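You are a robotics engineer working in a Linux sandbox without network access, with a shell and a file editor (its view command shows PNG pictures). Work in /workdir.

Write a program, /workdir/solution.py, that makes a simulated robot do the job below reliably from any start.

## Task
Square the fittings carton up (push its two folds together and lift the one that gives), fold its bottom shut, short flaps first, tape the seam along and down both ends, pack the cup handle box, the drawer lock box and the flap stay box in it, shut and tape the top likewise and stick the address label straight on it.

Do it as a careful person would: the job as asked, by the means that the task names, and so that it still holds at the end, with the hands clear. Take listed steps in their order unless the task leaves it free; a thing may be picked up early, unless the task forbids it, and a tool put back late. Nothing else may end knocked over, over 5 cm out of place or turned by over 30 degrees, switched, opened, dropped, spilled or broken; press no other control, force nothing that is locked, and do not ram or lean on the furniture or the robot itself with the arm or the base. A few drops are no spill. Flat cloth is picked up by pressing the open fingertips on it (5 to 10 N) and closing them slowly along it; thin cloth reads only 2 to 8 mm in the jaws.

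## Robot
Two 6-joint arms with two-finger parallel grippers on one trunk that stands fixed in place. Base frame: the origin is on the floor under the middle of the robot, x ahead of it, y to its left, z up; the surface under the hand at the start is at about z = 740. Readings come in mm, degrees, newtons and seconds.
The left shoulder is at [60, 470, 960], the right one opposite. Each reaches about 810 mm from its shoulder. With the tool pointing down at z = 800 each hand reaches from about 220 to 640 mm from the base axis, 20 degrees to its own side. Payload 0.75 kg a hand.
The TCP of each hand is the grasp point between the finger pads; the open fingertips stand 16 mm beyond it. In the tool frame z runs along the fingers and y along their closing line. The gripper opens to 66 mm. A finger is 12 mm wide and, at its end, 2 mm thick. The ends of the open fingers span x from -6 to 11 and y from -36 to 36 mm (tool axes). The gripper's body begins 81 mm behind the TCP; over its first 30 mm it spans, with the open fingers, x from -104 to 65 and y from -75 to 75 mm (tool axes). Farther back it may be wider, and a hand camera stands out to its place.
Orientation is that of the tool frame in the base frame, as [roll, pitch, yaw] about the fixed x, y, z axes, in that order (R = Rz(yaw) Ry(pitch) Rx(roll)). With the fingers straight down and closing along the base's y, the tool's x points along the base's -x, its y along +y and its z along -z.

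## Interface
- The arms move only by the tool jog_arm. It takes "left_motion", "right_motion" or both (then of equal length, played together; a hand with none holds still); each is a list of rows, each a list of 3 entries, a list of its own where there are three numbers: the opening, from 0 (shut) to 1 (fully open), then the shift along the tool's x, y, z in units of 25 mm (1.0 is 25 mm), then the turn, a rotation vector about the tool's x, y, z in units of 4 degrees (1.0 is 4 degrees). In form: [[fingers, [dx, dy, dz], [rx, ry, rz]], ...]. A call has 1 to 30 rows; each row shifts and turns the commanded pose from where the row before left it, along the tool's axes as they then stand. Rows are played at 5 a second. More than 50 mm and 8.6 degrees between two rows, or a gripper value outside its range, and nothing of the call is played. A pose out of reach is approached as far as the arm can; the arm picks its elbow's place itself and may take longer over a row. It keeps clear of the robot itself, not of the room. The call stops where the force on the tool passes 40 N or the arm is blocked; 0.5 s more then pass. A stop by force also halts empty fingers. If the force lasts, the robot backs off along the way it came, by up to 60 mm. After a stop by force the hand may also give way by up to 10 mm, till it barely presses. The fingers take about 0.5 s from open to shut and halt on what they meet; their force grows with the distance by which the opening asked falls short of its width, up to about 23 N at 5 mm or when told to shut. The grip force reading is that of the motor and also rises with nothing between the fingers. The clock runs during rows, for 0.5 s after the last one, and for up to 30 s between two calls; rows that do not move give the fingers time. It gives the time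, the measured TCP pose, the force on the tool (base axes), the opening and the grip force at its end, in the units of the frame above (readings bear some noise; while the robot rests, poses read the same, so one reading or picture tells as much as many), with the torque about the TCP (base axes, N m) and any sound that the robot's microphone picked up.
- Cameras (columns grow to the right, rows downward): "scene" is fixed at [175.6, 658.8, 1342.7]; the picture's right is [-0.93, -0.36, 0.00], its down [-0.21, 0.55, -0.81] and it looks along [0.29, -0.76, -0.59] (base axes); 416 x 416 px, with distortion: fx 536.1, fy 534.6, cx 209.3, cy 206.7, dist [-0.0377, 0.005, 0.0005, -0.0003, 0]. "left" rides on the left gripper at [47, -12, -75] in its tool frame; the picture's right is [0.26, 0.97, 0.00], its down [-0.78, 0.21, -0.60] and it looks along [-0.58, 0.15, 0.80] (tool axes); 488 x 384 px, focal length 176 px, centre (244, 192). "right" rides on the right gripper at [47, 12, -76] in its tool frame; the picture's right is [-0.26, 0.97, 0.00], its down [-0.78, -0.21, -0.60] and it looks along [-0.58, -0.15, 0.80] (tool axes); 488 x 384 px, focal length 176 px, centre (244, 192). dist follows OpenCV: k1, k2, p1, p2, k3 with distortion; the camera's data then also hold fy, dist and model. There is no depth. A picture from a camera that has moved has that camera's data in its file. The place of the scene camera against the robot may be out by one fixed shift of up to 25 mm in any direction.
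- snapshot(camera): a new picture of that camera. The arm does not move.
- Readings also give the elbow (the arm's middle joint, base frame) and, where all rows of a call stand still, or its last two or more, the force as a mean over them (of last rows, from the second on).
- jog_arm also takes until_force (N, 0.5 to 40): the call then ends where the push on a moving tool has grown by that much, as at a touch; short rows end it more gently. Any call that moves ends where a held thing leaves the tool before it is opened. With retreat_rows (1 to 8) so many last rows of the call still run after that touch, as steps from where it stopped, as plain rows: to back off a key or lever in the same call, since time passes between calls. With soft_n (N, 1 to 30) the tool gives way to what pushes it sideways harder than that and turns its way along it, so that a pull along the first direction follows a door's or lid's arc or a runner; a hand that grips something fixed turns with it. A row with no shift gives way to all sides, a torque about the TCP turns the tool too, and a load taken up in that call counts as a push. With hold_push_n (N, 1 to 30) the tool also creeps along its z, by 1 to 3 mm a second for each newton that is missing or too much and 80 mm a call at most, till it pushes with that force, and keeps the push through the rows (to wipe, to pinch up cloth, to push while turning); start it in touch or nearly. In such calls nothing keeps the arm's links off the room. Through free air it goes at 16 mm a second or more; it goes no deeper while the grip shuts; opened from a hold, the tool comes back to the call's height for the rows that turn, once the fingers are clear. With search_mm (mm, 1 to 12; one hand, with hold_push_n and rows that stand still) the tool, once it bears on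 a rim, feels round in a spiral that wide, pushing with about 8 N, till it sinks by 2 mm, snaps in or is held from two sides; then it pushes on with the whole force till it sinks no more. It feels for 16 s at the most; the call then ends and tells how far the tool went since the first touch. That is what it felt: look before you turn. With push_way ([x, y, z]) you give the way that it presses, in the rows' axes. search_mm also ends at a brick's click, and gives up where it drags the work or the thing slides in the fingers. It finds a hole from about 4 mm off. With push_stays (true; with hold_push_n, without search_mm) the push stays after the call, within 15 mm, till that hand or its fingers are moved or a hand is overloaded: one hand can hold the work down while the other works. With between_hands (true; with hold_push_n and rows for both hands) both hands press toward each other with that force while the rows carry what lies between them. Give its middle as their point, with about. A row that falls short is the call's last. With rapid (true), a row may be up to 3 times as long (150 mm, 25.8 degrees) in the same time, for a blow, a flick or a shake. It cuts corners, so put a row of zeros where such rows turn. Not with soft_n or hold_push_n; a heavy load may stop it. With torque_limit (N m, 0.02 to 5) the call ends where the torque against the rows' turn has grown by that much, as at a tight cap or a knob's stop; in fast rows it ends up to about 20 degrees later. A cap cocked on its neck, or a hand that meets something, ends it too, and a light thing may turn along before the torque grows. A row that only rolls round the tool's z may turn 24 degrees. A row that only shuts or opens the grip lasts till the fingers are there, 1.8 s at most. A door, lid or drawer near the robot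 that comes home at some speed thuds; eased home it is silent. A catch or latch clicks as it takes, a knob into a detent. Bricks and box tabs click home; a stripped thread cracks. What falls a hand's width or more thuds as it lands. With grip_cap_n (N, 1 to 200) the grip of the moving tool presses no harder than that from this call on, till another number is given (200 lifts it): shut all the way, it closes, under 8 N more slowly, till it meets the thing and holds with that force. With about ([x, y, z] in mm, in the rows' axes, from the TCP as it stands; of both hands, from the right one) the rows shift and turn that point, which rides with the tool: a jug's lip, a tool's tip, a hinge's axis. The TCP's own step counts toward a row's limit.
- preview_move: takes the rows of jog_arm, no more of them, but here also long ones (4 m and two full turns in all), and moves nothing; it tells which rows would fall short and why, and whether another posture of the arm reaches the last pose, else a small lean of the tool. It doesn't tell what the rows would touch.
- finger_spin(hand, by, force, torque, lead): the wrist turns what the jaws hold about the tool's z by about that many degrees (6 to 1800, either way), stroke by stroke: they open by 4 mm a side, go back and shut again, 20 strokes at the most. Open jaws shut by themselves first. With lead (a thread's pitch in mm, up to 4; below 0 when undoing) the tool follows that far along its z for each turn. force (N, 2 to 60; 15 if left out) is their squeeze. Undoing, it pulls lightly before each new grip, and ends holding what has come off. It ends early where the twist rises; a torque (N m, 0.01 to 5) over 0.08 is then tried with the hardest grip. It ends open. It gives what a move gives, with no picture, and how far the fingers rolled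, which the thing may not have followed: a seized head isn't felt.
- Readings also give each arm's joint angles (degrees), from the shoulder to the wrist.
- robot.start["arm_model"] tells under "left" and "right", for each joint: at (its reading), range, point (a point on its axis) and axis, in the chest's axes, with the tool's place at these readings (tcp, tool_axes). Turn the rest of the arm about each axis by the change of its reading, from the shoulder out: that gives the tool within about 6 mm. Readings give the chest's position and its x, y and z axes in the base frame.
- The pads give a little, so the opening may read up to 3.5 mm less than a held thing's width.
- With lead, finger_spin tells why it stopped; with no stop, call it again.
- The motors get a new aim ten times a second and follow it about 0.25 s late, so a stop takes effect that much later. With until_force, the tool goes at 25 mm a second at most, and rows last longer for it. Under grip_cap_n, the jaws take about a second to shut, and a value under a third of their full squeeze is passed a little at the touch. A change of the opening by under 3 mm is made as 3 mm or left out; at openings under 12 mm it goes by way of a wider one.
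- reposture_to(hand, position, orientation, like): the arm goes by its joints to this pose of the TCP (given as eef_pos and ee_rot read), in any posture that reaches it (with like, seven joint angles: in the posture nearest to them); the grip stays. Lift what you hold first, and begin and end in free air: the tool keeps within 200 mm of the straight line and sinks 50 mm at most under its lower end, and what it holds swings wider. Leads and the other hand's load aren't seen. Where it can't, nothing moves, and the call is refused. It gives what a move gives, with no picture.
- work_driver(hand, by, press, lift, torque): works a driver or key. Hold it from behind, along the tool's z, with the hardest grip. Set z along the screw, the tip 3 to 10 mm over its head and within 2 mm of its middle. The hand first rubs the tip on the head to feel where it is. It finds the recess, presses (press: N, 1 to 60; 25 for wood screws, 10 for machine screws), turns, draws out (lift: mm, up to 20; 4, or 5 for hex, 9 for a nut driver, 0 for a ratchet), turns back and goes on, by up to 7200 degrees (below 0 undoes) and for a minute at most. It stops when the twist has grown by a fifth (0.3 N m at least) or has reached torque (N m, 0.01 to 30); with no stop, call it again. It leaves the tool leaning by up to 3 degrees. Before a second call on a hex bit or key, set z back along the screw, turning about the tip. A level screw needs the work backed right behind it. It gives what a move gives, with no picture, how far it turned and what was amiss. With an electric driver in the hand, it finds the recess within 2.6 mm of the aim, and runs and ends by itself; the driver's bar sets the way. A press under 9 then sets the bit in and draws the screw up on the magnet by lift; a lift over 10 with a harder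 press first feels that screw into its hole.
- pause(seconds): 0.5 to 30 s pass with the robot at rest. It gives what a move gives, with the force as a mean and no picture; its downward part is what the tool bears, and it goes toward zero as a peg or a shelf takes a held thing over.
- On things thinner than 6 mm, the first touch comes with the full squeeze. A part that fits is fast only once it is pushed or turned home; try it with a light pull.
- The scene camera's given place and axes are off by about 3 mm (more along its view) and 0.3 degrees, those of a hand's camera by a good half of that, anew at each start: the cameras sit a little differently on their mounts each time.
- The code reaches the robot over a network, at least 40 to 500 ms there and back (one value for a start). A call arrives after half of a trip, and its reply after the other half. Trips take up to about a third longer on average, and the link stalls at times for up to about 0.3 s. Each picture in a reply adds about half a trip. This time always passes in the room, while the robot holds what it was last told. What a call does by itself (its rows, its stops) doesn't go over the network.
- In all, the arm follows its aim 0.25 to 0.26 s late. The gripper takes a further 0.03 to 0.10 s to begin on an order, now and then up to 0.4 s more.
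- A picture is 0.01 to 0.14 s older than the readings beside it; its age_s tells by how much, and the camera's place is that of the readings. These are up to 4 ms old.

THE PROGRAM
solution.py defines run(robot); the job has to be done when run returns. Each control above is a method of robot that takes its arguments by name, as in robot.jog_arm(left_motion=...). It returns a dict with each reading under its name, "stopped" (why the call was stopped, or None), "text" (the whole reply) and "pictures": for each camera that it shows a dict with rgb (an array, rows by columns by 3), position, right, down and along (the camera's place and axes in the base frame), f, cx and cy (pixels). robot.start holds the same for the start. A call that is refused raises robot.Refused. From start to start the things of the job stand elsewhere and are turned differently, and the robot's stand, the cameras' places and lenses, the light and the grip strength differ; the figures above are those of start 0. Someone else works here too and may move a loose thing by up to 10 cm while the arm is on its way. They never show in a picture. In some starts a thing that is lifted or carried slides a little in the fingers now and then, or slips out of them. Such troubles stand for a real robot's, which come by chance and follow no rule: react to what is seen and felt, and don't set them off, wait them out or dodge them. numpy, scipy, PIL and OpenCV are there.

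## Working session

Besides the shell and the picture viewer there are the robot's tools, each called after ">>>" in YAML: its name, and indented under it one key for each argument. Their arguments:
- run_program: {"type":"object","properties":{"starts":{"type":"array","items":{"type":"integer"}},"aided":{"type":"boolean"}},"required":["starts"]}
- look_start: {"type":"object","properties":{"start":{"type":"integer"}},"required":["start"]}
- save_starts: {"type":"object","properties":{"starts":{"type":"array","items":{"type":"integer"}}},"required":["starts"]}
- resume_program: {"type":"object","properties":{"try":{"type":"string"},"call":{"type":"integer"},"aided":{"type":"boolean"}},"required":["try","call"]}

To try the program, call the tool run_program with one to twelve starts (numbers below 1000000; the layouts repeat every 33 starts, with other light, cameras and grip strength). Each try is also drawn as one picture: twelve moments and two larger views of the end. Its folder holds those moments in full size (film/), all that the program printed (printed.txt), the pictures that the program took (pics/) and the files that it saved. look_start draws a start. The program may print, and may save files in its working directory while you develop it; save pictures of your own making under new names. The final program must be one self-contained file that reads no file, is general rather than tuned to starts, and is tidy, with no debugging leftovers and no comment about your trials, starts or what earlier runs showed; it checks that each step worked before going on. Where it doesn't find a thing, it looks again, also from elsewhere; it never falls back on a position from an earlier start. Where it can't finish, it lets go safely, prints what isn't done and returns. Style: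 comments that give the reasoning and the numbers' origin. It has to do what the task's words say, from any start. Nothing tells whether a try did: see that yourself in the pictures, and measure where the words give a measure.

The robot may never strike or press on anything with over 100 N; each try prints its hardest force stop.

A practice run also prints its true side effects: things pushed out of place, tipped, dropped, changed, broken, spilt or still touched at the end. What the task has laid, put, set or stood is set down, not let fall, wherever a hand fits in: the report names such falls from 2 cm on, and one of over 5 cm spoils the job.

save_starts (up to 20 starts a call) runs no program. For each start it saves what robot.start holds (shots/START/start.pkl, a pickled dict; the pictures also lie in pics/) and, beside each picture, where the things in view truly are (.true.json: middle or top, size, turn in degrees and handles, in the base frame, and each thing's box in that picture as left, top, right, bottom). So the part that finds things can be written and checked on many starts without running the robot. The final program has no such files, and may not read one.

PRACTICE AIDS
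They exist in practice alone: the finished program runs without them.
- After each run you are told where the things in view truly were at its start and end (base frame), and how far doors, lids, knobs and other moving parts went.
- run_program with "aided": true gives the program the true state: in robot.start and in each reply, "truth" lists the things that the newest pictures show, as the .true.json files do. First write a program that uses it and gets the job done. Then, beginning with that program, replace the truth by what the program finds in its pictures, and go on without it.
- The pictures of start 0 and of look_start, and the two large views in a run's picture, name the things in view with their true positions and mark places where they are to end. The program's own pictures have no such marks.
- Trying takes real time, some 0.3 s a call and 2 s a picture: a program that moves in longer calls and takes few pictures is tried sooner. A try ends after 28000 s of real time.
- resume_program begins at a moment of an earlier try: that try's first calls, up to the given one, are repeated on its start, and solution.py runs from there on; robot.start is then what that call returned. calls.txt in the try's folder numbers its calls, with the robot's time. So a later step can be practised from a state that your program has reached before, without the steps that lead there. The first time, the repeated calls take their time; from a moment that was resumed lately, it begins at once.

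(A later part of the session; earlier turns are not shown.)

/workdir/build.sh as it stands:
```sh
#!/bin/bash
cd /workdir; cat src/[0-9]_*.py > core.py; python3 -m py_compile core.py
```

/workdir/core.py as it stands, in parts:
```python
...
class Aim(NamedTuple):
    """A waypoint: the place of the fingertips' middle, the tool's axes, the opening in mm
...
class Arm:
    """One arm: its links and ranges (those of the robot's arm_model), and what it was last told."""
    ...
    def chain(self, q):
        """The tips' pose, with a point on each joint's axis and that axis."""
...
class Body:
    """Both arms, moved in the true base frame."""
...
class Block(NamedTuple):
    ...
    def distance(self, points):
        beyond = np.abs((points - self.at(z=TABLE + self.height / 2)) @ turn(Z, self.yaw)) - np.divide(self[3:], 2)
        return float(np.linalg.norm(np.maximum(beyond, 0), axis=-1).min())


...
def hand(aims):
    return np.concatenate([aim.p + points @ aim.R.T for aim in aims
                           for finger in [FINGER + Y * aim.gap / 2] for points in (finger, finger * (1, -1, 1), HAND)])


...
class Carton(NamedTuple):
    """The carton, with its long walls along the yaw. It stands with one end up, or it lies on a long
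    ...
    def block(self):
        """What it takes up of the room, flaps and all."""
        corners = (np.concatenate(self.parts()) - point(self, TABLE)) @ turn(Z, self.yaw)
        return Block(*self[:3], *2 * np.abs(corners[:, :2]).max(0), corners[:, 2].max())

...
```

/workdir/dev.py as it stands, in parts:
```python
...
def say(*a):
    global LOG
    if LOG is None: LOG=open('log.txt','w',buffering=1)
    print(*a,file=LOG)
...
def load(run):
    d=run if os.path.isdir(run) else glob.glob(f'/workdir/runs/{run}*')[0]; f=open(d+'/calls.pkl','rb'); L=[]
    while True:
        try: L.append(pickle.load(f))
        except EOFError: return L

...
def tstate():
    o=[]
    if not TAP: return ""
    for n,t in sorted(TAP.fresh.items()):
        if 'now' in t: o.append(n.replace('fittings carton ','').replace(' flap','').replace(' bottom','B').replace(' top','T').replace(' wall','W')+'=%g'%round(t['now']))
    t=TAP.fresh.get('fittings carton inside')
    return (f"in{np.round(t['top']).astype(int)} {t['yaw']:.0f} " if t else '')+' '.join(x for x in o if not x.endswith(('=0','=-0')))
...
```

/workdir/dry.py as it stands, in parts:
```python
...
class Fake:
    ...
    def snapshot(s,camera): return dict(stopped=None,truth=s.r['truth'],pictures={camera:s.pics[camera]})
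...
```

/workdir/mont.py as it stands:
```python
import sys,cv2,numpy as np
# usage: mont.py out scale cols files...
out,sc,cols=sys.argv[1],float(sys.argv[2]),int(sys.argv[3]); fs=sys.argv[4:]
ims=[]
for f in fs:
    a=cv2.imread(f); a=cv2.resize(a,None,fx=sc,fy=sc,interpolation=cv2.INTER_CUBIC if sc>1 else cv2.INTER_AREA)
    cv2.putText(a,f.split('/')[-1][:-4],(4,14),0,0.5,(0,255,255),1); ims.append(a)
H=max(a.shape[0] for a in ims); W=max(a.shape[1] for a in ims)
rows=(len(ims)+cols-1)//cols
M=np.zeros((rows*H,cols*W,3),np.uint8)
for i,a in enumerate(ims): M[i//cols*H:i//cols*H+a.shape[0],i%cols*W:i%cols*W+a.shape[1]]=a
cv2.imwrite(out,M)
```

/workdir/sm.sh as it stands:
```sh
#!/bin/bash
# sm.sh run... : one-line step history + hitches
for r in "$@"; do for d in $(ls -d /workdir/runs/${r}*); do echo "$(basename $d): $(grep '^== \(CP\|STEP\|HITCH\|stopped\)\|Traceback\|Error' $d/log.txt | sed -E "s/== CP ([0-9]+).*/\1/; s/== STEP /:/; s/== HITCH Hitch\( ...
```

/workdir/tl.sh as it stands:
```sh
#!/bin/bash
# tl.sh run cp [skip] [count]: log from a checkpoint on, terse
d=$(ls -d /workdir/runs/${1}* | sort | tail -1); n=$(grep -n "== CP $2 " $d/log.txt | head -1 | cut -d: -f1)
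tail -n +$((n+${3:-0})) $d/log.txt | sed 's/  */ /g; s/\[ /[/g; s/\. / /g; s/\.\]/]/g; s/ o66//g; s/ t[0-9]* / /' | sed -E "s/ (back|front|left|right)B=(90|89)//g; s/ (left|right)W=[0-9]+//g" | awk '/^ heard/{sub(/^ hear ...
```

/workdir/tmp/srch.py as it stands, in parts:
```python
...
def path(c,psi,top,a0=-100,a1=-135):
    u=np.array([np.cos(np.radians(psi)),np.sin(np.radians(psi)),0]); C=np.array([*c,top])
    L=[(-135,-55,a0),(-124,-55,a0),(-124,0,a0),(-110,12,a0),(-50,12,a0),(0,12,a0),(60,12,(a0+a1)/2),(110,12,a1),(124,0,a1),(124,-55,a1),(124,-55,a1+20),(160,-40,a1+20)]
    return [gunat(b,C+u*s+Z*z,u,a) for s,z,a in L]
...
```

View /workdir/runs/084_start141/film.png

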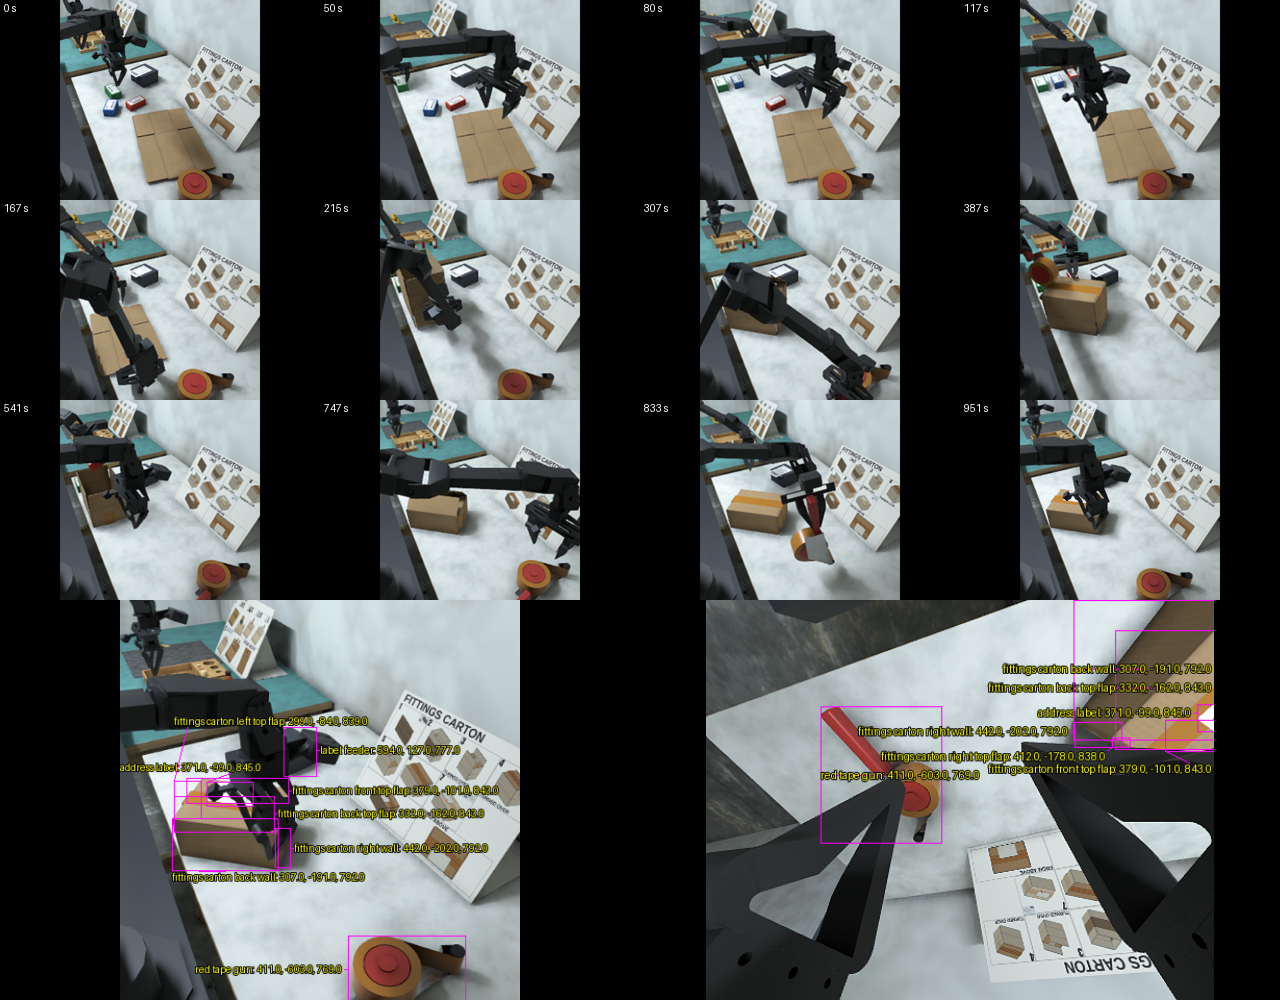

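>>> run_program:
  starts: [145,146,147,148,149,150]
  aided: true

```text
start 145: the program ran to its end; ended at 342 s after 180 calls; force stops 0; side effects: none; picture: runs/085_start145/film.png
truly, at the start (base frame, mm): fittings carton middle [480.0, -105.0, 742.0], turned -90.0 degrees; cup handle box middle [368.0, 249.0, 761.0], turned -23.0 degrees; fittings carton inside top [435.0, -105.0, 818.0], turned -90.0 degrees; drawer lock box middle [342.0, 81.0, 760.0], turned -48.0 degrees; flap stay box middle [510.0, 95.0, 757.0], turned 3.0 degrees; address label middle [605.0, 190.0, 815.0], turned -90.0 degrees; fittings carton left bottom flap middle [395.0, -70.0, 748.0], turned to 0.0 degrees (shut 90.0, open 0.0); fittings carton front bottom flap middle [391.0, -105.0, 742.0], turned to 0.0 degrees (shut 90.0, open 0.0); fittings carton left wall middle [480.0, -70.0, 748.0], turned to 2.0 degrees (shut 90.0, open 0.0); fittings carton back bottom flap middle [391.0, -255.0, 751.0], turned to 0.0 degrees (shut 90.0, open 0.0); fittings carton back wall middle [480.0, -255.0, 751.0], turned to 178.0 degrees (shut 90.0, open 0.0); fittings carton left top flap middle [565.0, -70.0, 748.0], turned to 0.0 degrees (shut 90.0, open 0.0); fittings carton front top flap middle [569.0, -105.0, 742.0], turned to 0.0 degrees (shut 90.0, open 0.0); fittings carton back top flap middle [569.0, -255.0, 751.0], turned to 0.0 degrees (shut 90.0, open 0.0); label feeder middle [631.0, 190.0, 777.0], turned -90.0 degrees
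truly, at the end (base frame, mm): fittings carton middle [471.0, 240.0, 944.0], turned -105.0 degrees; cup handle box middle [368.0, 249.0, 761.0], turned -23.0 degrees; drawer lock box middle [298.0, 333.0, 760.0], turned -135.0 degrees; flap stay box middle [483.0, 264.0, 757.0], turned -90.0 degrees; address label middle [605.0, 190.0, 815.0], turned -90.0 degrees; fittings carton right bottom flap middle [526.0, 80.0, 885.0], turned to 0.3 degrees (shut 90.0, open 0.0); fittings carton front top flap middle [387.0, 265.0, 927.0], turned to 1.2 degrees (shut 90.0, open 0.0); fittings carton right wall middle [446.0, 103.0, 869.0], turned to 65.0 degrees (shut 90.0, open 0.0); fittings carton left top flap middle [425.0, 341.0, 864.0], turned to 0.0 degrees (shut 90.0, open 0.0); fittings carton left wall middle [506.0, 318.0, 879.0], turned to 65.0 degrees (shut 90.0, open 0.0); fittings carton front bottom flap middle [555.0, 216.0, 960.0], turned to 0.9 degrees (shut 90.0, open 0.0); fittings carton right top flap middle [366.0, 126.0, 854.0], turned to 0.9 degrees (shut 90.0, open 0.0); fittings carton back wall middle [480.0, 180.0, 804.0], turned to 115.0 degrees (shut 90.0, open 0.0); fittings carton left bottom flap middle [586.0, 295.0, 894.0], turned to 0.0 degrees (shut 90.0, open 0.0); fittings carton back top flap middle [396.0, 204.0, 789.0], turned to 1.9 degrees (shut 90.0, open 0.0); label feeder middle [631.0, 190.0, 777.0], turned -90.0 degrees
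truly, parts that move: fittings carton left bottom flap turns from 90 (shut) to 0 (open) degrees: 0 at the start, 0 to 0 on the way, 0 at the end; fittings carton front bottom flap turns from 90 (shut) to 0 (open) degrees: 0 at the start, 0 to 0.9 on the way, 0.9 at the end; fittings carton left wall turns from 90 (shut) to 0 (open) degrees: 2 at the start, 2 to 135 on the way, 65 at the end; fittings carton back bottom flap turns from 90 (shut) to 0 (open) degrees: 0 at the start, 0 to 0 on the way, 0 at the end; fittings carton back wall turns from 90 (shut) to 0 (open) degrees: 178 at the start, 45 to 178 on the way, 115 at the end; fittings carton left top flap turns from 90 (shut) to 0 (open) degrees: 0 at the start, 0 to 0 on the way, 0 at the end; fittings carton front top flap turns from 90 (shut) to 0 (open) degrees: 0 at the start, 0 to 1.2 on the way, 1.2 at the end; fittings carton back top flap turns from 90 (shut) to 0 (open) degrees: 0 at the start, 0 to 1.9 on the way, 1.9 at the end
roll: the carton has been moved
roll: the left hand can't work at [596. 157. 923.]
roll: the left hand can't work at [620. 115. 923.]
roll: the left hand can't work at [632. 138. 923.]
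roll: the left hand can't work at [632. 150. 923.]

start 146: the program ran to its end; ended at 332 s after 218 calls; force stops 0; side effects: fittings carton back is still touched; picture: runs/085_start146/film.png
truly, at the start (base frame, mm): cup handle box middle [414.0, 154.0, 761.0], turned 162.0 degrees; fittings carton inside top [498.0, -189.0, 818.0], turned -94.0 degrees; drawer lock box middle [328.0, -3.0, 760.0], turned 177.0 degrees; flap stay box middle [482.0, -8.0, 757.0], turned 162.0 degrees; address label middle [622.0, 61.0, 815.0], turned -98.0 degrees; fittings carton front bottom flap middle [454.0, -186.0, 742.0], turned to 0.0 degrees (shut 90.0, open 0.0); fittings carton back bottom flap middle [444.0, -335.0, 751.0], turned to 0.0 degrees (shut 90.0, open 0.0); fittings carton left bottom flap middle [460.0, -151.0, 748.0], turned to 0.0 degrees (shut 90.0, open 0.0); fittings carton right bottom flap middle [446.0, -371.0, 744.0], turned to -0.0 degrees (shut 90.0, open 0.0); fittings carton back wall middle [533.0, -341.0, 751.0], turned to 178.0 degrees (shut 90.0, open 0.0); fittings carton left wall middle [545.0, -157.0, 748.0], turned to 2.0 degrees (shut 90.0, open 0.0); fittings carton right wall middle [530.0, -377.0, 744.0], turned to 2.0 degrees (shut 90.0, open 0.0); fittings carton left top flap middle [630.0, -162.0, 748.0], turned to 0.0 degrees (shut 90.0, open 0.0); fittings carton front top flap middle [631.0, -198.0, 742.0], turned to 0.0 degrees (shut 90.0, open 0.0); fittings carton back top flap middle [621.0, -347.0, 751.0], turned to 0.0 degrees (shut 90.0, open 0.0); fittings carton right top flap middle [615.0, -382.0, 744.0], turned to -0.0 degrees (shut 90.0, open 0.0)
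truly, at the end (base frame, mm): fittings carton inside top [278.0, -45.0, 818.0], turned -96.0 degrees; flap stay box middle [443.0, 227.0, 757.0], turned -91.0 degrees; address label middle [622.0, 61.0, 815.0], turned -98.0 degrees; fittings carton back wall middle [310.0, -170.0, 834.0], turned to 144.0 degrees (shut 90.0, open 0.0); fittings carton left wall middle [327.0, 1.0, 789.0], turned to 36.0 degrees (shut 90.0, open 0.0); fittings carton right wall middle [305.0, -220.0, 786.0], turned to 36.0 degrees (shut 90.0, open 0.0); fittings carton left bottom flap middle [243.0, 10.0, 789.0], turned to 0.0 degrees (shut 90.0, open 0.0); fittings carton back top flap middle [398.0, -179.0, 833.0], turned to 1.3 degrees (shut 90.0, open 0.0); fittings carton right top flap middle [389.0, -228.0, 786.0], turned to -0.1 degrees (shut 90.0, open 0.0); fittings carton back bottom flap middle [221.0, -161.0, 835.0], turned to -1.2 degrees (shut 90.0, open 0.0); fittings carton right bottom flap middle [220.0, -211.0, 787.0], turned to 1.0 degrees (shut 90.0, open 0.0); fittings carton left top flap middle [412.0, -7.0, 789.0], turned to 0.0 degrees (shut 90.0, open 0.0); label feeder middle [647.0, 57.0, 777.0], turned -98.0 degrees; red tape gun middle [489.0, -611.0, 769.0], turned 14.0 degrees
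truly, parts that move: fittings carton front bottom flap turns from 90 (shut) to 0 (open) degrees: 0 at the start, 0 to 0.1 on the way, 0.1 at the end; fittings carton back bottom flap turns from 90 (shut) to 0 (open) degrees: 0 at the start, -2.3 to 0 on the way, -1.2 at the end; fittings carton left bottom flap turns from 90 (shut) to 0 (open) degrees: 0 at the start, 0 to 0 on the way, 0 at the end; fittings carton right bottom flap turns from 90 (shut) to 0 (open) degrees: -0 at the start, -0 to 1.2 on the way, 1 at the end; fittings carton back wall turns from 90 (shut) to 0 (open) degrees: 178 at the start, 45 to 178 on the way, 144 at the end; fittings carton left wall turns from 90 (shut) to 0 (open) degrees: 2 at the start, 2 to 135 on the way, 36 at the end; fittings carton right wall turns from 90 (shut) to 0 (open) degrees: 2 at the start, 2 to 135 on the way, 36 at the end; fittings carton left top flap turns from 90 (shut) to 0 (open) degrees: 0 at the start, 0 to 0 on the way, 0 at the end
roll: the carton has been moved
square: the carton has been moved
square: the carton has been moved
square: the carton has been moved
square: the carton has been moved

start 147: the program ran to its end; ended at 1387 s after 697 calls; force stops 0; side effects: none; picture: runs/085_start147/film.png
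truly, at the start (base frame, mm): cup handle box middle [284.0, 47.0, 761.0], turned -84.0 degrees; fittings carton inside top [524.0, -294.0, 818.0], turned -86.0 degrees; drawer lock box middle [524.0, -33.0, 760.0], turned -27.0 degrees; flap stay box middle [406.0, -111.0, 757.0], turned -167.0 degrees; address label middle [447.0, 97.0, 815.0], turned -98.0 degrees; label feeder middle [473.0, 94.0, 777.0], turned -98.0 degrees; fittings carton back bottom flap middle [489.0, -446.0, 751.0], turned to 0.0 degrees (shut 90.0, open 0.0); fittings carton front bottom flap middle [480.0, -296.0, 742.0], turned to 0.0 degrees (shut 90.0, open 0.0); fittings carton back wall middle [578.0, -441.0, 751.0], turned to 178.0 degrees (shut 90.0, open 0.0); fittings carton left bottom flap middle [481.0, -261.0, 748.0], turned to 0.0 degrees (shut 90.0, open 0.0); fittings carton left wall middle [566.0, -256.0, 748.0], turned to 2.0 degrees (shut 90.0, open 0.0); red tape gun middle [416.0, -633.0, 769.0], turned 21.0 degrees; fittings carton back top flap middle [666.0, -435.0, 751.0], turned to 0.0 degrees (shut 90.0, open 0.0); fittings carton front top flap middle [657.0, -285.0, 742.0], turned to 0.0 degrees (shut 90.0, open 0.0); fittings carton left top flap middle [651.0, -251.0, 748.0], turned to 0.0 degrees (shut 90.0, open 0.0); leaflet middle [797.0, -370.0, 873.0], turned -87.0 degrees
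truly, at the end (base frame, mm): fittings carton middle [407.0, -63.0, 792.0], turned -39.0 degrees; address label middle [378.0, -85.0, 845.0], turned -128.0 degrees; red tape gun middle [411.0, -631.0, 769.0], turned 22.0 degrees; fittings carton back top flap middle [338.0, -155.0, 843.0], turned to 90.0 degrees (shut 90.0, open 0.0); fittings carton back wall middle [314.0, -185.0, 792.0], turned to 92.0 degrees (shut 90.0, open 0.0); fittings carton right top flap middle [417.0, -171.0, 838.0], turned to 91.2 degrees (shut 90.0, open 0.0); fittings carton right wall middle [447.0, -195.0, 792.0], turned to 87.9 degrees (shut 90.0, open 0.0); label feeder middle [473.0, 94.0, 777.0], turned -98.0 degrees; fittings carton front top flap middle [383.0, -92.0, 843.0], turned to 90.3 degrees (shut 90.0, open 0.0); fittings carton left top flap middle [304.0, -76.0, 839.0], turned to 90.8 degrees (shut 90.0, open 0.0); fittings carton left wall middle [274.0, -53.0, 792.0], turned to 87.9 degrees (shut 90.0, open 0.0)
truly, parts that move: fittings carton back bottom flap turns from 90 (shut) to 0 (open) degrees: 0 at the start, -1.5 to 90.4 on the way, 90 at the end; fittings carton front bottom flap turns from 90 (shut) to 0 (open) degrees: 0 at the start, -1.5 to 90.4 on the way, 90 at the end; fittings carton back wall turns from 90 (shut) to 0 (open) degrees: 178 at the start, 45 to 178 on the way, 92 at the end; fittings carton left bottom flap turns from 90 (shut) to 0 (open) degrees: 0 at the start, 0 to 161.5 on the way, 89.7 at the end; fittings carton left wall turns from 90 (shut) to 0 (open) degrees: 2 at the start, 2 to 135 on the way, 87.9 at the end; fittings carton back top flap turns from 90 (shut) to 0 (open) degrees: 0 at the start, -1.2 to 90.4 on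 the way, 90 at the end; fittings carton front top flap turns from 90 (shut) to 0 (open) degrees: 0 at the start, 0 to 90.4 on the way, 90.3 at the end; fittings carton left top flap turns from 90 (shut) to 0 (open) degrees: 0 at the start, 0 to 161.2 on the way, 90.8 at the end
park: the cup handle box has been moved
tape: the thing has left the fingers
tape: the tape gun isn't to be seen

start 148: the program ran to its end; ended at 1286 s after 591 calls; force stops 0; side effects: none; picture: runs/085_start148/film.png
truly, at the start (base frame, mm): fittings carton middle [338.0, -170.0, 742.0], turned -72.0 degrees; cup handle box middle [438.0, 147.0, 761.0], turned 25.0 degrees; fittings carton inside top [295.0, -184.0, 818.0], turned -72.0 degrees; drawer lock box middle [401.0, 29.0, 760.0], turned -88.0 degrees; flap stay box middle [557.0, -61.0, 757.0], turned -155.0 degrees; address label middle [599.0, 84.0, 815.0], turned -76.0 degrees; fittings carton back wall middle [385.0, -312.0, 751.0], turned to 178.0 degrees (shut 90.0, open 0.0); fittings carton back bottom flap middle [301.0, -340.0, 751.0], turned to 0.0 degrees (shut 90.0, open 0.0); fittings carton back top flap middle [469.0, -284.0, 751.0], turned to 0.0 degrees (shut 90.0, open 0.0); fittings carton left top flap middle [407.0, -110.0, 748.0], turned to 0.0 degrees (shut 90.0, open 0.0); fittings carton left wall middle [327.0, -136.0, 748.0], turned to 2.0 degrees (shut 90.0, open 0.0); fittings carton front bottom flap middle [253.0, -198.0, 742.0], turned to 0.0 degrees (shut 90.0, open 0.0); fittings carton front top flap middle [422.0, -142.0, 742.0], turned to 0.0 degrees (shut 90.0, open 0.0); fittings carton left bottom flap middle [246.0, -163.0, 748.0], turned to 0.0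 degrees (shut 90.0, open 0.0); label feeder middle [624.0, 91.0, 777.0], turned -76.0 degrees; red tape gun middle [427.0, -588.0, 769.0], turned 14.0 degrees
truly, at the end (base frame, mm): fittings carton middle [421.0, -68.0, 792.0], turned -42.0 degrees; address label middle [388.0, -98.0, 846.0], turned -132.0 degrees; red tape gun middle [430.0, -587.0, 769.0], turned 14.0 degrees; fittings carton back top flap middle [346.0, -155.0, 843.0], turned to 90.2 degrees (shut 90.0, open 0.0); fittings carton right top flap middle [425.0, -176.0, 836.0], turned to 94.5 degrees (shut 90.0, open 0.0); fittings carton back wall middle [320.0, -184.0, 792.0], turned to 91.0 degrees (shut 90.0, open 0.0); fittings carton right wall middle [454.0, -201.0, 792.0], turned to 89.0 degrees (shut 90.0, open 0.0); fittings carton front top flap middle [396.0, -96.0, 843.0], turned to 90.4 degrees (shut 90.0, open 0.0); fittings carton left top flap middle [317.0, -76.0, 837.0], turned to 92.8 degrees (shut 90.0, open 0.0); fittings carton left wall middle [288.0, -51.0, 792.0], turned to 89.0 degrees (shut 90.0, open 0.0)
truly, parts that move: fittings carton back wall turns from 90 (shut) to 0 (open) degrees: 178 at the start, 45 to 178 on the way, 91 at the end; fittings carton back bottom flap turns from 90 (shut) to 0 (open) degrees: 0 at the start, -1.5 to 90.5 on the way, 90 at the end; fittings carton back top flap turns from 90 (shut) to 0 (open) degrees: 0 at the start, -1.4 to 90.6 on the way, 90.2 at the end; fittings carton left top flap turns from 90 (shut) to 0 (open) degrees: 0 at the start, 0 to 163.5 on the way, 92.8 at the end; fittings carton left wall turns from 90 (shut) to 0 (open) degrees: 2 at the start, 2 to 135 on the way, 89 at the end; fittings carton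 front bottom flap turns from 90 (shut) to 0 (open) degrees: 0 at the start, -1.5 to 90.5 on the way, 90 at the end; fittings carton front top flap turns from 90 (shut) to 0 (open) degrees: 0 at the start, -0.7 to 90.5 on the way, 90.4 at the end; fittings carton left bottom flap turns from 90 (shut) to 0 (open) degrees: 0 at the start, 0 to 162.6 on the way, 89.7 at the end
survey: the flap stay box isn't to be seen

start 149: the program ran to its end; ended at 838 s after 372 calls; force stops 0; side effects: none; picture: runs/085_start149/film.png
truly, at the start (base frame, mm): cup handle box middle [355.0, 75.0, 761.0], turned -61.0 degrees; fittings carton inside top [424.0, -217.0, 818.0], turned -84.0 degrees; drawer lock box middle [402.0, 218.0, 760.0], turned 18.0 degrees; flap stay box middle [406.0, -50.0, 757.0], turned -16.0 degrees; address label middle [465.0, 73.0, 815.0], turned -77.0 degrees; fittings carton back wall middle [485.0, -361.0, 751.0], turned to 178.0 degrees (shut 90.0, open 0.0); fittings carton back bottom flap middle [397.0, -371.0, 751.0], turned to 0.0 degrees (shut 90.0, open 0.0); fittings carton right wall middle [489.0, -396.0, 744.0], turned to 2.0 degrees (shut 90.0, open 0.0); fittings carton right bottom flap middle [404.0, -405.0, 744.0], turned to -0.0 degrees (shut 90.0, open 0.0); fittings carton front bottom flap middle [380.0, -222.0, 742.0], turned to 0.0 degrees (shut 90.0, open 0.0); fittings carton back top flap middle [573.0, -352.0, 751.0], turned to 0.0 degrees (shut 90.0, open 0.0); fittings carton left wall middle [465.0, -177.0, 748.0], turned to 2.0 degrees (shut 90.0, open 0.0); fittings carton left bottom flap middle [381.0, -187.0, 748.0], turned to 0.0 degrees (shut 90.0, open 0.0); fittings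 carton right top flap middle [573.0, -387.0, 744.0], turned to -0.0 degrees (shut 90.0, open 0.0); fittings carton front top flap middle [557.0, -203.0, 742.0], turned to 0.0 degrees (shut 90.0, open 0.0); fittings carton left top flap middle [549.0, -168.0, 748.0], turned to 0.0 degrees (shut 90.0, open 0.0)
truly, at the end (base frame, mm): fittings carton middle [298.0, -207.0, 866.0], turned -72.0 degrees; cup handle box middle [299.0, 224.0, 761.0], turned -85.0 degrees; drawer lock box middle [402.0, 218.0, 760.0], turned 18.0 degrees; flap stay box middle [261.0, 332.0, 757.0], turned 179.0 degrees; address label middle [464.0, 75.0, 815.0], turned -79.0 degrees; fittings carton right wall middle [406.0, -292.0, 866.0], turned to 88.6 degrees (shut 90.0, open 0.0); fittings carton left wall middle [338.0, -78.0, 866.0], turned to 88.6 degrees (shut 90.0, open 0.0); fittings carton left bottom flap middle [349.0, -115.0, 911.0], turned to 93.4 degrees (shut 90.0, open 0.0); fittings carton right bottom flap middle [395.0, -255.0, 911.0], turned to 93.3 degrees (shut 90.0, open 0.0); fittings carton right top flap middle [405.0, -292.0, 782.0], turned to -0.7 degrees (shut 90.0, open 0.0); fittings carton left top flap middle [338.0, -79.0, 782.0], turned to 0.8 degrees (shut 90.0, open 0.0); fittings carton back wall middle [446.0, -164.0, 866.0], turned to 91.4 degrees (shut 90.0, open 0.0); fittings carton front bottom flap middle [334.0, -195.0, 917.0], turned to 90.4 degrees (shut 90.0, open 0.0); fittings carton back bottom flap middle [409.0, -175.0, 917.0], turned to 90.4 degrees (shut 90.0, open 0.0); fittings carton back top flap middle [446.0, -164.0, 778.0], turned to -0.2 degrees (shut 90.0, open 0.0); fittings carton front top flap middle [299.0, -207.0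, 778.0], turned to 1.2 degrees (shut 90.0, open 0.0)
truly, parts that move: fittings carton back wall turns from 90 (shut) to 0 (open) degrees: 178 at the start, 45 to 178 on the way, 91.4 at the end; fittings carton back bottom flap turns from 90 (shut) to 0 (open) degrees: 0 at the start, -0.3 to 90.5 on the way, 90.4 at the end; fittings carton right wall turns from 90 (shut) to 0 (open) degrees: 2 at the start, 2 to 135 on the way, 88.6 at the end; fittings carton right bottom flap turns from 90 (shut) to 0 (open) degrees: -0 at the start, -0 to 164.2 on the way, 93.3 at the end; fittings carton front bottom flap turns from 90 (shut) to 0 (open) degrees: 0 at the start, -0.5 to 90.6 on the way, 90.4 at the end; fittings carton back top flap turns from 90 (shut) to 0 (open) degrees: 0 at the start, -1.9 to 1.1 on the way, -0.2 at the end; fittings carton left wall turns from 90 (shut) to 0 (open) degrees: 2 at the start, 2 to 135 on the way, 88.6 at the end; fittings carton left bottom flap turns from 90 (shut) to 0 (open) degrees: 0 at the start, 0 to 163.9 on the way, 93.4 at the end
roll: the carton has been moved
roll: the carton has been moved
roll: the carton has been moved
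roll: the carton has been moved
roll: the carton has been moved

start 150: the program ran to its end; ended at 1042 s after 608 calls; force stops 0; side effects: none; picture: runs/085_start150/film.png
truly, at the start (base frame, mm): fittings carton middle [387.0, -243.0, 742.0], turned -75.0 degrees; cup handle box middle [370.0, 116.0, 761.0], turned -81.0 degrees; fittings carton inside top [344.0, -254.0, 818.0], turned -75.0 degrees; drawer lock box middle [334.0, -8.0, 760.0], turned 155.0 degrees; flap stay box middle [490.0, -24.0, 757.0], turned -139.0 degrees; address label middle [538.0, 107.0, 815.0], turned -87.0 degrees; fittings carton left wall middle [378.0, -209.0, 748.0], turned to 2.0 degrees (shut 90.0, open 0.0); fittings carton front bottom flap middle [301.0, -265.0, 742.0], turned to 0.0 degrees (shut 90.0, open 0.0); fittings carton left bottom flap middle [296.0, -230.0, 748.0], turned to 0.0 degrees (shut 90.0, open 0.0); fittings carton back wall middle [425.0, -388.0, 751.0], turned to 178.0 degrees (shut 90.0, open 0.0); fittings carton back bottom flap middle [339.0, -410.0, 751.0], turned to 0.0 degrees (shut 90.0, open 0.0); fittings carton left top flap middle [461.0, -187.0, 748.0], turned to 0.0 degrees (shut 90.0, open 0.0); fittings carton front top flap middle [473.0, -220.0, 742.0], turned to 0.0 degrees (shut 90.0, open 0.0); fittings carton back top flap middle [511.0, -365.0, 751.0], turned to 0.0 degrees (shut 90.0, open 0.0); label feeder middle [564.0, 108.0, 777.0], turned -87.0 degrees; red tape gun middle [458.0, -572.0, 769.0], turned -2.0 degrees
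truly, at the end (base frame, mm): fittings carton middle [412.0, -66.0, 792.0], turned -40.0 degrees; address label middle [381.0, -97.0, 845.0], turned -130.0 degrees; red tape gun middle [449.0, -569.0, 769.0], turned 0.0 degrees; fittings carton back top flap middle [340.0, -156.0, 843.0], turned to 90.1 degrees (shut 90.0, open 0.0); fittings carton right top flap middle [419.0, -174.0, 839.0], turned to 91.0 degrees (shut 90.0, open 0.0); fittings carton back wall middle [315.0, -185.0, 792.0], turned to 91.4 degrees (shut 90.0, open 0.0); fittings carton right wall middle [449.0, -198.0, 792.0], turned to 88.6 degrees (shut 90.0, open 0.0); fittings carton front top flap middle [388.0, -95.0, 843.0], turned to 90.3 degrees (shut 90.0, open 0.0); fittings carton left top flap middle [308.0, -77.0, 839.0], turned to 90.5 degrees (shut 90.0, open 0.0); label feeder middle [563.0, 108.0, 777.0], turned -88.0 degrees; fittings carton left wall middle [279.0, -53.0, 792.0], turned to 88.6 degrees (shut 90.0, open 0.0)
truly, parts that move: fittings carton left wall turns from 90 (shut) to 0 (open) degrees: 2 at the start, 2 to 135 on the way, 88.6 at the end; fittings carton front bottom flap turns from 90 (shut) to 0 (open) degrees: 0 at the start, -1.5 to 90.3 on the way, 90 at the end; fittings carton left bottom flap turns from 90 (shut) to 0 (open) degrees: 0 at the start, 0 to 161.3 on the way, 89.7 at the end; fittings carton back wall turns from 90 (shut) to 0 (open) degrees: 178 at the start, 45 to 178 on the way, 91.4 at the end; fittings carton back bottom flap turns from 90 (shut) to 0 (open) degrees: 0 at the start, -1.5 to 90.3 on the way, 90 at the end; fittings carton left top flap turns from 90 (shut) to 0 (open) degrees: 0 at the start, 0 to 161 on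 the way, 90.5 at the end; fittings carton front top flap turns from 90 (shut) to 0 (open) degrees: 0 at the start, 0 to 90.4 on the way, 90.3 at the end; fittings carton back top flap turns from 90 (shut) to 0 (open) degrees: 0 at the start, -2.5 to 90.4 on the way, 90.1 at the end
park: the cup handle box has been moved
roll: the carton has been moved
label: reposture_to was refused: it found no way there; nothing moved
```

```bash
cd /workdir; ./sm.sh 085_start145 085_start146 085_start149 | cut -c1-420; for r in 145 146 149; do echo "-- $r"; sed 's/  */ /g; s/\[ /[/g; s/\. / /g; s/\.\]/]/g; s/ o66//g' runs/085_start$r/log.txt | sed -E "s/ (back|front|left|right)[BT]=(90|89|-?[0-9])\b//g" | grep -B9 -A0 -m1 HITCH | cut -c1-170;  sed 's/  */ /g; s/\[ /[/g; s/\. / /g; s/\.\]/]/g; s/ o66//g' runs/085_start$r/log.txt | sed -E "s/ (back|front|left|right)[BT]=(90|89|-?[0-9])\b//g" | awk '/HITCH/{h=1} h&&/find_carton|still_there/' | head -4 | cut -c1-150; done
```

```text
085_start145: 67:square 80:square 106:square 133:roll  !!'the carton has been moved'  149:roll  !!"the left hand can't work at [596. 157. 923.]"  158:roll  !!"the left hand can't work at [620. 115. 923.]"  168:roll  !!"the left hand can't work at [632. 138. 923.]"  177:roll  !!"the left hand can't work at [632. 150. 923.]"  == stopped 
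085_start146: 94:square 112:square 126:square 152:roll  !!'the carton has been moved'  168:square  !!'the carton has been moved'  184:square  !!'the carton has been moved'  198:square  !!'the carton has been moved'  212:square  !!'the carton has been moved'  == stopped 
085_start149: 86:square 99:square 112:square 135:roll 148:short 163:long 175:long 192:tape 242:tape 292:roll 304:roll  !!'the carton has been moved'  319:roll  !!'the carton has been moved'  334:roll  !!'the carton has been moved'  349:roll  !!'the carton has been moved'  365:roll  !!'the carton has been moved'  == stopped 
-- 145
#131 t232 l [367 -73 830] e[14 14 -10] F[-2 11 -4] | r [369 -204 876] e[7 -14 2] F[-4 -10 9]
#132 t238 l [366 -41 741] e[-3 -3 6] F[1 0 2] | r [370 -299 897] e[2 -2 6] F[4 2 5]
#133 t239 l [366 -3 868] e[-4 -2 2] F[2 -2 -1] | r [371 -338 970] e[-2 -4 -1] F[0 0 -2]
== CP 133 t239
#134 t241 l [367 -55 999] e[-2 0 0] F[-2 2 -1] | r [370 -294 999] e[2 -5 0] F[-1 -1 -1]
 find_carton [378.7 -212.9 90.9 81.8 0 0 0 1 0 ] agree 0.98 in[334 -200 818] -89 backW=98 leftW=82
== STEP roll
#139 t253 l [377 -78 842] e[5 8 -14] F[-4 10 3] | r [381 -348 842] e[3 -11 1] F[-2 -8 7] o65
 still_there 0.0 agree 0.41 [13.9 33.9 6.9]
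== HITCH Hitch('the carton has been moved')
 find_carton [489.5 268 -33.6 84 0 0 0 1 0 ] agree 0.81 in[523 209 882] -107 backW=109 leftW=71 rightW=71
 find_carton [487.8 193.5 -17.9 92.2 0 0 0 1 0 ] agree 0.93 in[527 227 878] -106 backW=114 leftW=66 rightW=66
 find_carton [502.6 222.1 -20.2 88.5 0 0 0 1 0 ] agree 0.91 in[528 228 877] -105 backW=115 leftW=65 rightW=65
 find_carton [496.5 223.5 -15.9 88.9 0 0 0 1 0 ] agree 0.92 in[528 228 877] -105 backW=115 leftW=65 rightW=65
-- 146
#150 t217 l [331 -75 829] e[16 15 -14] F[-2 17 -3] | r [336 -206 875] e[7 -18 -2] F[-3 -14 6]
#151 t222 l [330 -43 741] e[-1 -4 6] F[0 -2 1] | r [340 -301 896] e[-1 -2 0] F[3 1 0]
#152 t224 l [328 -5 867] e[-1 -3 1] F[3 -3 -2] | r [341 -340 969] e[-1 -4 -1] F[1 0 -1]
== CP 152 t224
#153 t226 l [330 -56 999] e[-2 -2 1] F[-3 3 -1] | r [339 -296 999] e[0 -6 -1] F[1 0 -1]
 find_carton [344.2 -216.2 92 81 0 0 0 1 0 ] agree 0.98 in[297 -208 818] -88 backW=99 leftW=81 rightW=81
== STEP roll
#158 t236 l [339 -81 842] e[-3 1 -9] F[-1 2 2] | r [349 -351 842] e[0 -2 1] F[-2 -3 10]
 still_there 0.0 agree 0.90 [-24.4 14.1 -5.7]
== HITCH Hitch('the carton has been moved')
 find_carton [311.8 -210.6 84.1 63.7 0 0 0 1 0 ] agree 0.99 in[269 -176 818] -96 backW=116 leftW=64 rightW=64
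 still_there 0.0 agree 0.91 [-26.8 26 4.7]
 find_carton [312.2 -194.6 85.2 51.7 0 0 0 1 0 ] agree 0.99 in[270 -148 818] -95 backW=128 leftW=52 rightW=52
 still_there 0.0 agree 0.96 [-8.2 7.9 18.7]
-- 149
#303 t671 l [406 -45 856] e[0 2 -1] F[4 -4 -1] o30 | r [332 -323 856] e[0 1 1] F[2 -1 -2] o30
#304 t673 l [406 -45 986] e[-1 2 2] F[1 0 -2] o30 | r [332 -323 986] e[-3 -1 2] F[1 0 -2] o30
== CP 304 t673
#305 t675 l [329 -71 1082] e[-2 1 1] F[1 -1 -2] | r [409 -297 1082] e[-1 0 0] F[-3 0 -1]
 find_carton [371.2 -182.7 108 90.4 88 84.8 36.3 0 0 ] agree 0.97 in[371 -184 911] -72 backW=91 leftB=93 leftW=89 rightB=93 rightW=89
== STEP roll
#308 t684 l [257 -94 986] e[-1 1 0] F[-1 5 -2] o30 | r [485 -271 986] e[-1 1 1] F[-4 -1 -1] o30
#309 t687 l [257 -94 856] e[0 1 -2] F[0 0 1] o30 | r [485 -271 856] e[-2 1 -1] F[1 0 1] o30
 still_there 0.0 agree 0.84 [2.9 -0.1 -1.1]
== HITCH Hitch('the carton has been moved')
 find_carton [371.1 -182.3 108.2 90.4 88 84.8 36.3 0 0 ] agree 0.97 in[371 -184 911] -72 backW=91 leftB=93 leftW=89 rightB=93 rightW=89
 still_there 0.0 agree 0.83 [2.8 -0.6 -1.1]
 find_carton [371.2 -181.7 108.5 90.4 88 84.8 36.3 0 0 ] agree 0.97 in[371 -184 911] -72 backW=91 leftB=93 leftW=89 rightB=93 rightW=89
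 still_there 0.0 agree 0.84 [3 -1.5 -1.5]
```

```bash
cd /workdir; sed -n '/^13[3-9] /p;/^14[0-9] /p' runs/085_start145/calls.txt | tr '\n' ';'; echo; ./tl.sh 085_start145 133 7 10; python3 - <<'E'
import dev,numpy as np
for run,a,b in (('085_start145',134,139),('085_start146',153,158),('085_start150',0,0)):
    for n,name,k,r in dev.load(run):
        if a<=n<=b and name!='snapshot' and n: print(n,name,k.get('hand'),np.round(r['left_joint angles']),np.round(r['right_joint angles']),np.round(r['left_wrist_force']),np.round(r['right_wrist_force']))
E
python3 mont.py tmp/a.png 0.65 4 runs/085_start145/my/13[56]_*.png runs/085_start145/my/14[01]_*.png runs/085_start146/my/15[45]_*.png runs/085_start146/my/159_*.png runs/085_start146/my/160_*.png
```

```text
133 239.3 s jog_arm;134 241.3 s jog_arm;135 241.6 s snapshot;136 242.1 s snapshot;137 246.4 s reposture_to;138 250.9 s reposture_to;139 252.7 s jog_arm;140 253.1 s snapshot;141 253.5 s snapshot;142 255.4 s jog_arm;143 257.6 s jog_arm;144 259.6 s jog_arm;145 263.3 s reposture_to;146 264.9 s jog_arm;147 266.9 s jog_arm;148 268.5 s jog_arm;149 273.1 s reposture_to;
#142 l [381 -70 828] e[0 -3 5] F[-4 14 2]
#143 l [380 -20 844] e[-11 -13 17] F[3 -2 -3]
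#144 l [380 -20 1010] e[-13 -8 16] F[0 -1 -3]
#146 r [384 -359 843] e[-7 21 -5] F[-1 0 1]
#147 r [383 -409 858] e[-4 23 -6] F[0 0 -2]
#148 r [383 -409 950] e[-3 24 -6] F[2 -1 -1]
== CP 149 t273
#150 l [377 -93 999] e[2 0 -11] F[-3 4 -1] | r [381 -333 999] e[-2 -3 -5] F[-2 0 0]
 find_carton [489.5 268 -33.6 84 0 0 0 1 0 ] agree 0.81 in[523 209 882] -107 backT=2 backW=109 frontB=1 frontT=1 rightT=
== STEP roll
134 jog_arm None [ 52.  28.   0.  68.  29.  56. -46.] [  6.  -6.   0. 115.  44.  72. -99.] [-2.  2. -1.] [-1. -1. -1.]
137 reposture_to left [ 45.  42.   0.  97. -52. -59. -56.] [  6.  -6.   0. 114.  44.  72. -99.] [ 0. -1.  1.] [ 1. -1. -1.]
138 reposture_to right [ 45.  42.   0.  97. -52. -59. -56.] [ -19.   31.    0.  123. -104.  -98.  -65.] [-1. -1.  1.] [-2.  1.  3.]
139 jog_arm None [ 45.  55.   0.  90. -50. -62. -62.] [ -18.   45.    0.  119. -104.  -94.  -76.] [-4. 10.  3.] [-2. -8.  7.]
153 jog_arm None [ 56.  23.   0.  75.  27.  48. -46.] [  6. -10.   0. 120.  41.  74. -98.] [-3.  3. -1.] [ 1.  0. -1.]
156 reposture_to left [ 50.  39.   0. 103. -46. -61. -66.] [  6. -11.   0. 120.  41.  74. -97.] [ 0. -1.  1.] [ 1.  0. -1.]
157 reposture_to right [ 50.  39.   0. 103. -46. -61. -66.] [ -21.   29.    0.  128. -111.  -97.  -66.] [ 0. -1.  2.] [-2.  2.  1.]
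158 jog_arm None [ 52.  53.   0.  96. -42. -65. -72.] [ -19.   44.    0.  124. -110.  -93.  -78.] [-1.  2.  2.] [-2. -3. 10.]
```

View /workdir/tmp/a.png

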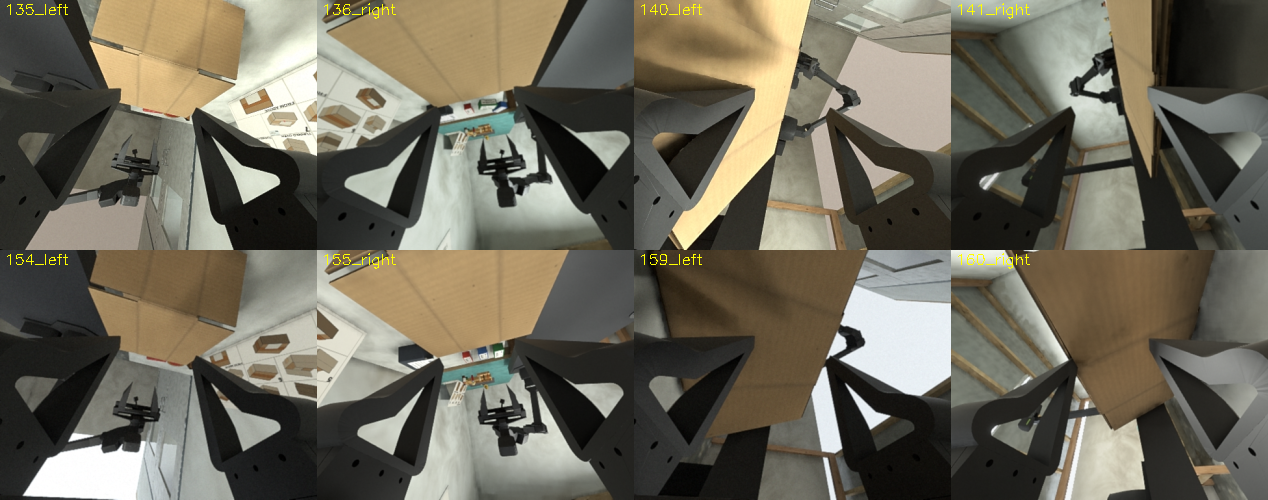

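```bash
cd /workdir; python3 - <<'E'
from core import *
np.set_printoptions(precision=0,suppress=True,linewidth=200)
c=Carton(378.7,-212.9,90.9,81.8,lying=1); print(c.block())
for name,q0,q1 in (('left',[52,28,68,29,56,-46],[45,42,97,-52,-59,-56]),('right',[6,-6,114,44,72,-99],[-19,31,123,-104,-98,-65])):
    a=Arm(name); q0,q1=np.array(q0,float),np.array(q1,float)
    for t in np.linspace(0,1,9):
        aim=Aim(*a.chain(q0+(q1-q0)*t)[:2],66); P=hand([aim]); print(name,aim.p,round(c.block().distance(P)),P[:,2].min().round(),end=' | ')
    print()
import dev,glob
# how long do repostures take, and which ones occur
for d in sorted(glob.glob('runs/085_start150')):
    L=dev.load(d); prev=None
    for n,name,k,r in L:
        if name=='reposture_to':
            h=k['hand']; print(n,h[0],np.array(prev[h+'_eef_pos']),np.array(k['position']),round(r['clock']-prev['clock'],1),end='; ')
        if 'left_eef_pos' in r: prev=r
E
```

```text
Block(x=378.7, y=-212.9, yaw=90.9, length=np.float64(247.76088424239006), width=np.float64(253.00000000000006), height=np.float64(154.9664346361683))
left [358. -53. 997.] 105 991.0 | left [417. -47. 967.] 75 955.0 | left [465. -40. 949.] 58 929.0 | left [497. -37. 941.] 50 914.0 | left [510. -41. 938.] 44 903.0 | left [505. -50. 935.] 36 884.0 | left [479. -59. 929.] 27 868.0 | left [437. -64. 919.] 25 851.0 | left [382. -58. 907.] 32 834.0 | 
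right [ 375. -294. 1011.] 110 1005.0 | right [ 447. -379.  948.] 55 936.0 | right [ 510. -459.  924.] 106 905.0 | right [ 561. -506.  928.] 104 901.0 | right [ 595. -507.  937.] 97 905.0 | right [ 600. -469.  936.] 90 893.0 | right [ 563. -416.  924.] 84 872.0 | right [ 487. -374.  914.] 44 856.0 | right [ 390. -364.  921.] 27 844.0 | 
177 l [ 333.6  -44.5 1007.1] [357.9 -53.6 912.3] 4.0; 178 r [ 340.6 -307.5 1012.6] [ 339.6 -392.2  923.1] 4.0; 190 l [ 315.3   91.7 1107.6] [ 303.6  150.8 1023.9] 4.5; 191 r [ 314.6 -170.6 1106.5] [ 327.7 -233.1 1024.8] 4.1; 236 r [ 487.  -623.6  984.2] [ 470.2 -629.9  880.5] 2.9; 278 r [ 472.1 -631.5  878.7] [ 444.3 -224.2 1035. ] 3.8; 304 r [ 506.1 -273.  1027.4] [ 308.4 -446.1 1014.4] 2.6; 332 r [ 333.9 -296.7 1015.2] [ 354.8 -341.   923.2] 4.5; 346 r [ 313.5 -207.4 1034.9] [232.9 -73.5 977. ] 3.5; 498 r [ 493.9 -618.6  979.9] [ 473.2 -630.1  880.6] 2.9; 540 r [ 473.6 -630.5  879.7] [ 455.5 -218.2  961.2] 3.9; 551 l [ 495.9  103.2 1036.8] [ 306.3  331.8 1014.4] 2.4; 560 l [504.9 105.6 966.6] [412.5 105.1 894.2] 3.8; 591 l [ 269.9  -39.5 1023.4] [ 305.   332.5 1014.4] 3.8; 
```

```bash
cd /workdir; cat rs.sh; cat > solution.py <<'E'
import sys; sys.path.insert(0,'/workdir')
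import dev,core
_c=core.Body.call
def call(s,name,**k):
    _c(s,name,**k)
    if name=='reposture_to':
        s.robot.snapshot(camera='scene'); dev.say('REP',k['hand'],dev.tstate(),s.reply['text'][:300])
core.Body.call=call
def run(robot): dev.run(robot,resume=('085_start145',133),maxh=0,stop=('fold_short_flaps',))
E
```

```text
#!/bin/bash
# rs.sh run call [extra args] : make solution.py resume
cd /workdir; ./build.sh; cat > solution.py <<F
import sys; sys.path.insert(0,'/workdir')
import dev
def run(robot): dev.run(robot,resume=('$1',$2),${3:-maxh=0})
F
```

>>> resume_program:
  try: "085_start145"
  call: 133
  aided: true

```text
start 145: the program ran to its end; ended at 255 s after 10 calls; force stops 0; side effects: fittings carton left is still touched; fittings carton left bottom is still touched; fittings carton right bottom is still touched; fittings carton right top is still touched; picture: runs/086_start145/film.png
truly, at the start (base frame, mm): fittings carton middle [480.0, -105.0, 742.0], turned -90.0 degrees; cup handle box middle [368.0, 249.0, 761.0], turned -23.0 degrees; fittings carton inside top [435.0, -105.0, 818.0], turned -90.0 degrees; drawer lock box middle [342.0, 81.0, 760.0], turned -48.0 degrees; flap stay box middle [510.0, 95.0, 757.0], turned 3.0 degrees; address label middle [605.0, 190.0, 815.0], turned -90.0 degrees; fittings carton left bottom flap middle [395.0, -70.0, 748.0], turned to 0.0 degrees (shut 90.0, open 0.0); fittings carton front bottom flap middle [391.0, -105.0, 742.0], turned to 0.0 degrees (shut 90.0, open 0.0); fittings carton left wall middle [480.0, -70.0, 748.0], turned to 2.0 degrees (shut 90.0, open 0.0); fittings carton back bottom flap middle [391.0, -255.0, 751.0], turned to 0.0 degrees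 (shut 90.0, open 0.0); fittings carton back wall middle [480.0, -255.0, 751.0], turned to 178.0 degrees (shut 90.0, open 0.0); fittings carton left top flap middle [565.0, -70.0, 748.0], turned to 0.0 degrees (shut 90.0, open 0.0); fittings carton front top flap middle [569.0, -105.0, 742.0], turned to 0.0 degrees (shut 90.0, open 0.0); fittings carton back top flap middle [569.0, -255.0, 751.0], turned to 0.0 degrees (shut 90.0, open 0.0); label feeder middle [631.0, 190.0, 777.0], turned -90.0 degrees
truly, at the end (base frame, mm): fittings carton middle [365.0, -162.0, 744.0], turned -125.0 degrees; cup handle box middle [368.0, 249.0, 761.0], turned -23.0 degrees; fittings carton inside top [332.0, -139.0, 823.0], turned -125.0 degrees; drawer lock box middle [298.0, 333.0, 760.0], turned -135.0 degrees; flap stay box middle [483.0, 264.0, 757.0], turned -90.0 degrees; address label middle [605.0, 190.0, 815.0], turned -90.0 degrees; fittings carton left bottom flap middle [336.0, -61.0, 812.0], turned to 0.2 degrees (shut 90.0, open 0.0); fittings carton right top flap middle [349.0, -341.0, 801.0], turned to -0.9 degrees (shut 90.0, open 0.0); fittings carton left wall middle [406.0, -109.0, 808.0], turned to 54.0 degrees (shut 90.0, open 0.0); fittings carton back top flap middle [393.0, -289.0, 865.0], turned to 0.0 degrees (shut 90.0, open 0.0); fittings carton front bottom flap middle [292.0, -112.0, 749.0], turned to 0.8 degrees (shut 90.0, open 0.0); fittings carton right wall middle [279.0, -292.0, 806.0], turned to 54.0 degrees (shut 90.0, open 0.0); fittings carton left top flap middle [476.0, -157.0, 804.0], turned to 0.0 degrees (shut 90.0, open 0.0); fittings carton back wall middle [320.0, -238.0, 869.0], turned to 126.0 degrees (shut 90.0, open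 0.0); fittings carton back bottom flap middle [247.0, -188.0, 874.0], turned to -0.4 degrees (shut 90.0, open 0.0); fittings carton front top flap middle [438.0, -213.0, 742.0], turned to 2.6 degrees (shut 90.0, open 0.0)
truly, parts that move: fittings carton left bottom flap turns from 90 (shut) to 0 (open) degrees: 0 at the start, 0 to 0.2 on the way, 0.2 at the end; fittings carton front bottom flap turns from 90 (shut) to 0 (open) degrees: 0 at the start, 0 to 0.9 on the way, 0.8 at the end; fittings carton left wall turns from 90 (shut) to 0 (open) degrees: 2 at the start, 2 to 135 on the way, 54 at the end; fittings carton back bottom flap turns from 90 (shut) to 0 (open) degrees: 0 at the start, -0.4 to 0 on the way, -0.4 at the end; fittings carton back wall turns from 90 (shut) to 0 (open) degrees: 178 at the start, 45 to 178 on the way, 126 at the end; fittings carton left top flap turns from 90 (shut) to 0 (open) degrees: 0 at the start, 0 to 0 on the way, 0 at the end; fittings carton front top flap turns from 90 (shut) to 0 (open) degrees: 0 at the start, 0 to 2.6 on the way, 2.6 at the end; fittings carton back top flap turns from 90 (shut) to 0 (open) degrees: 0 at the start, 0 to 0 on the way, 0 at the end
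roll: the carton has been moved
```

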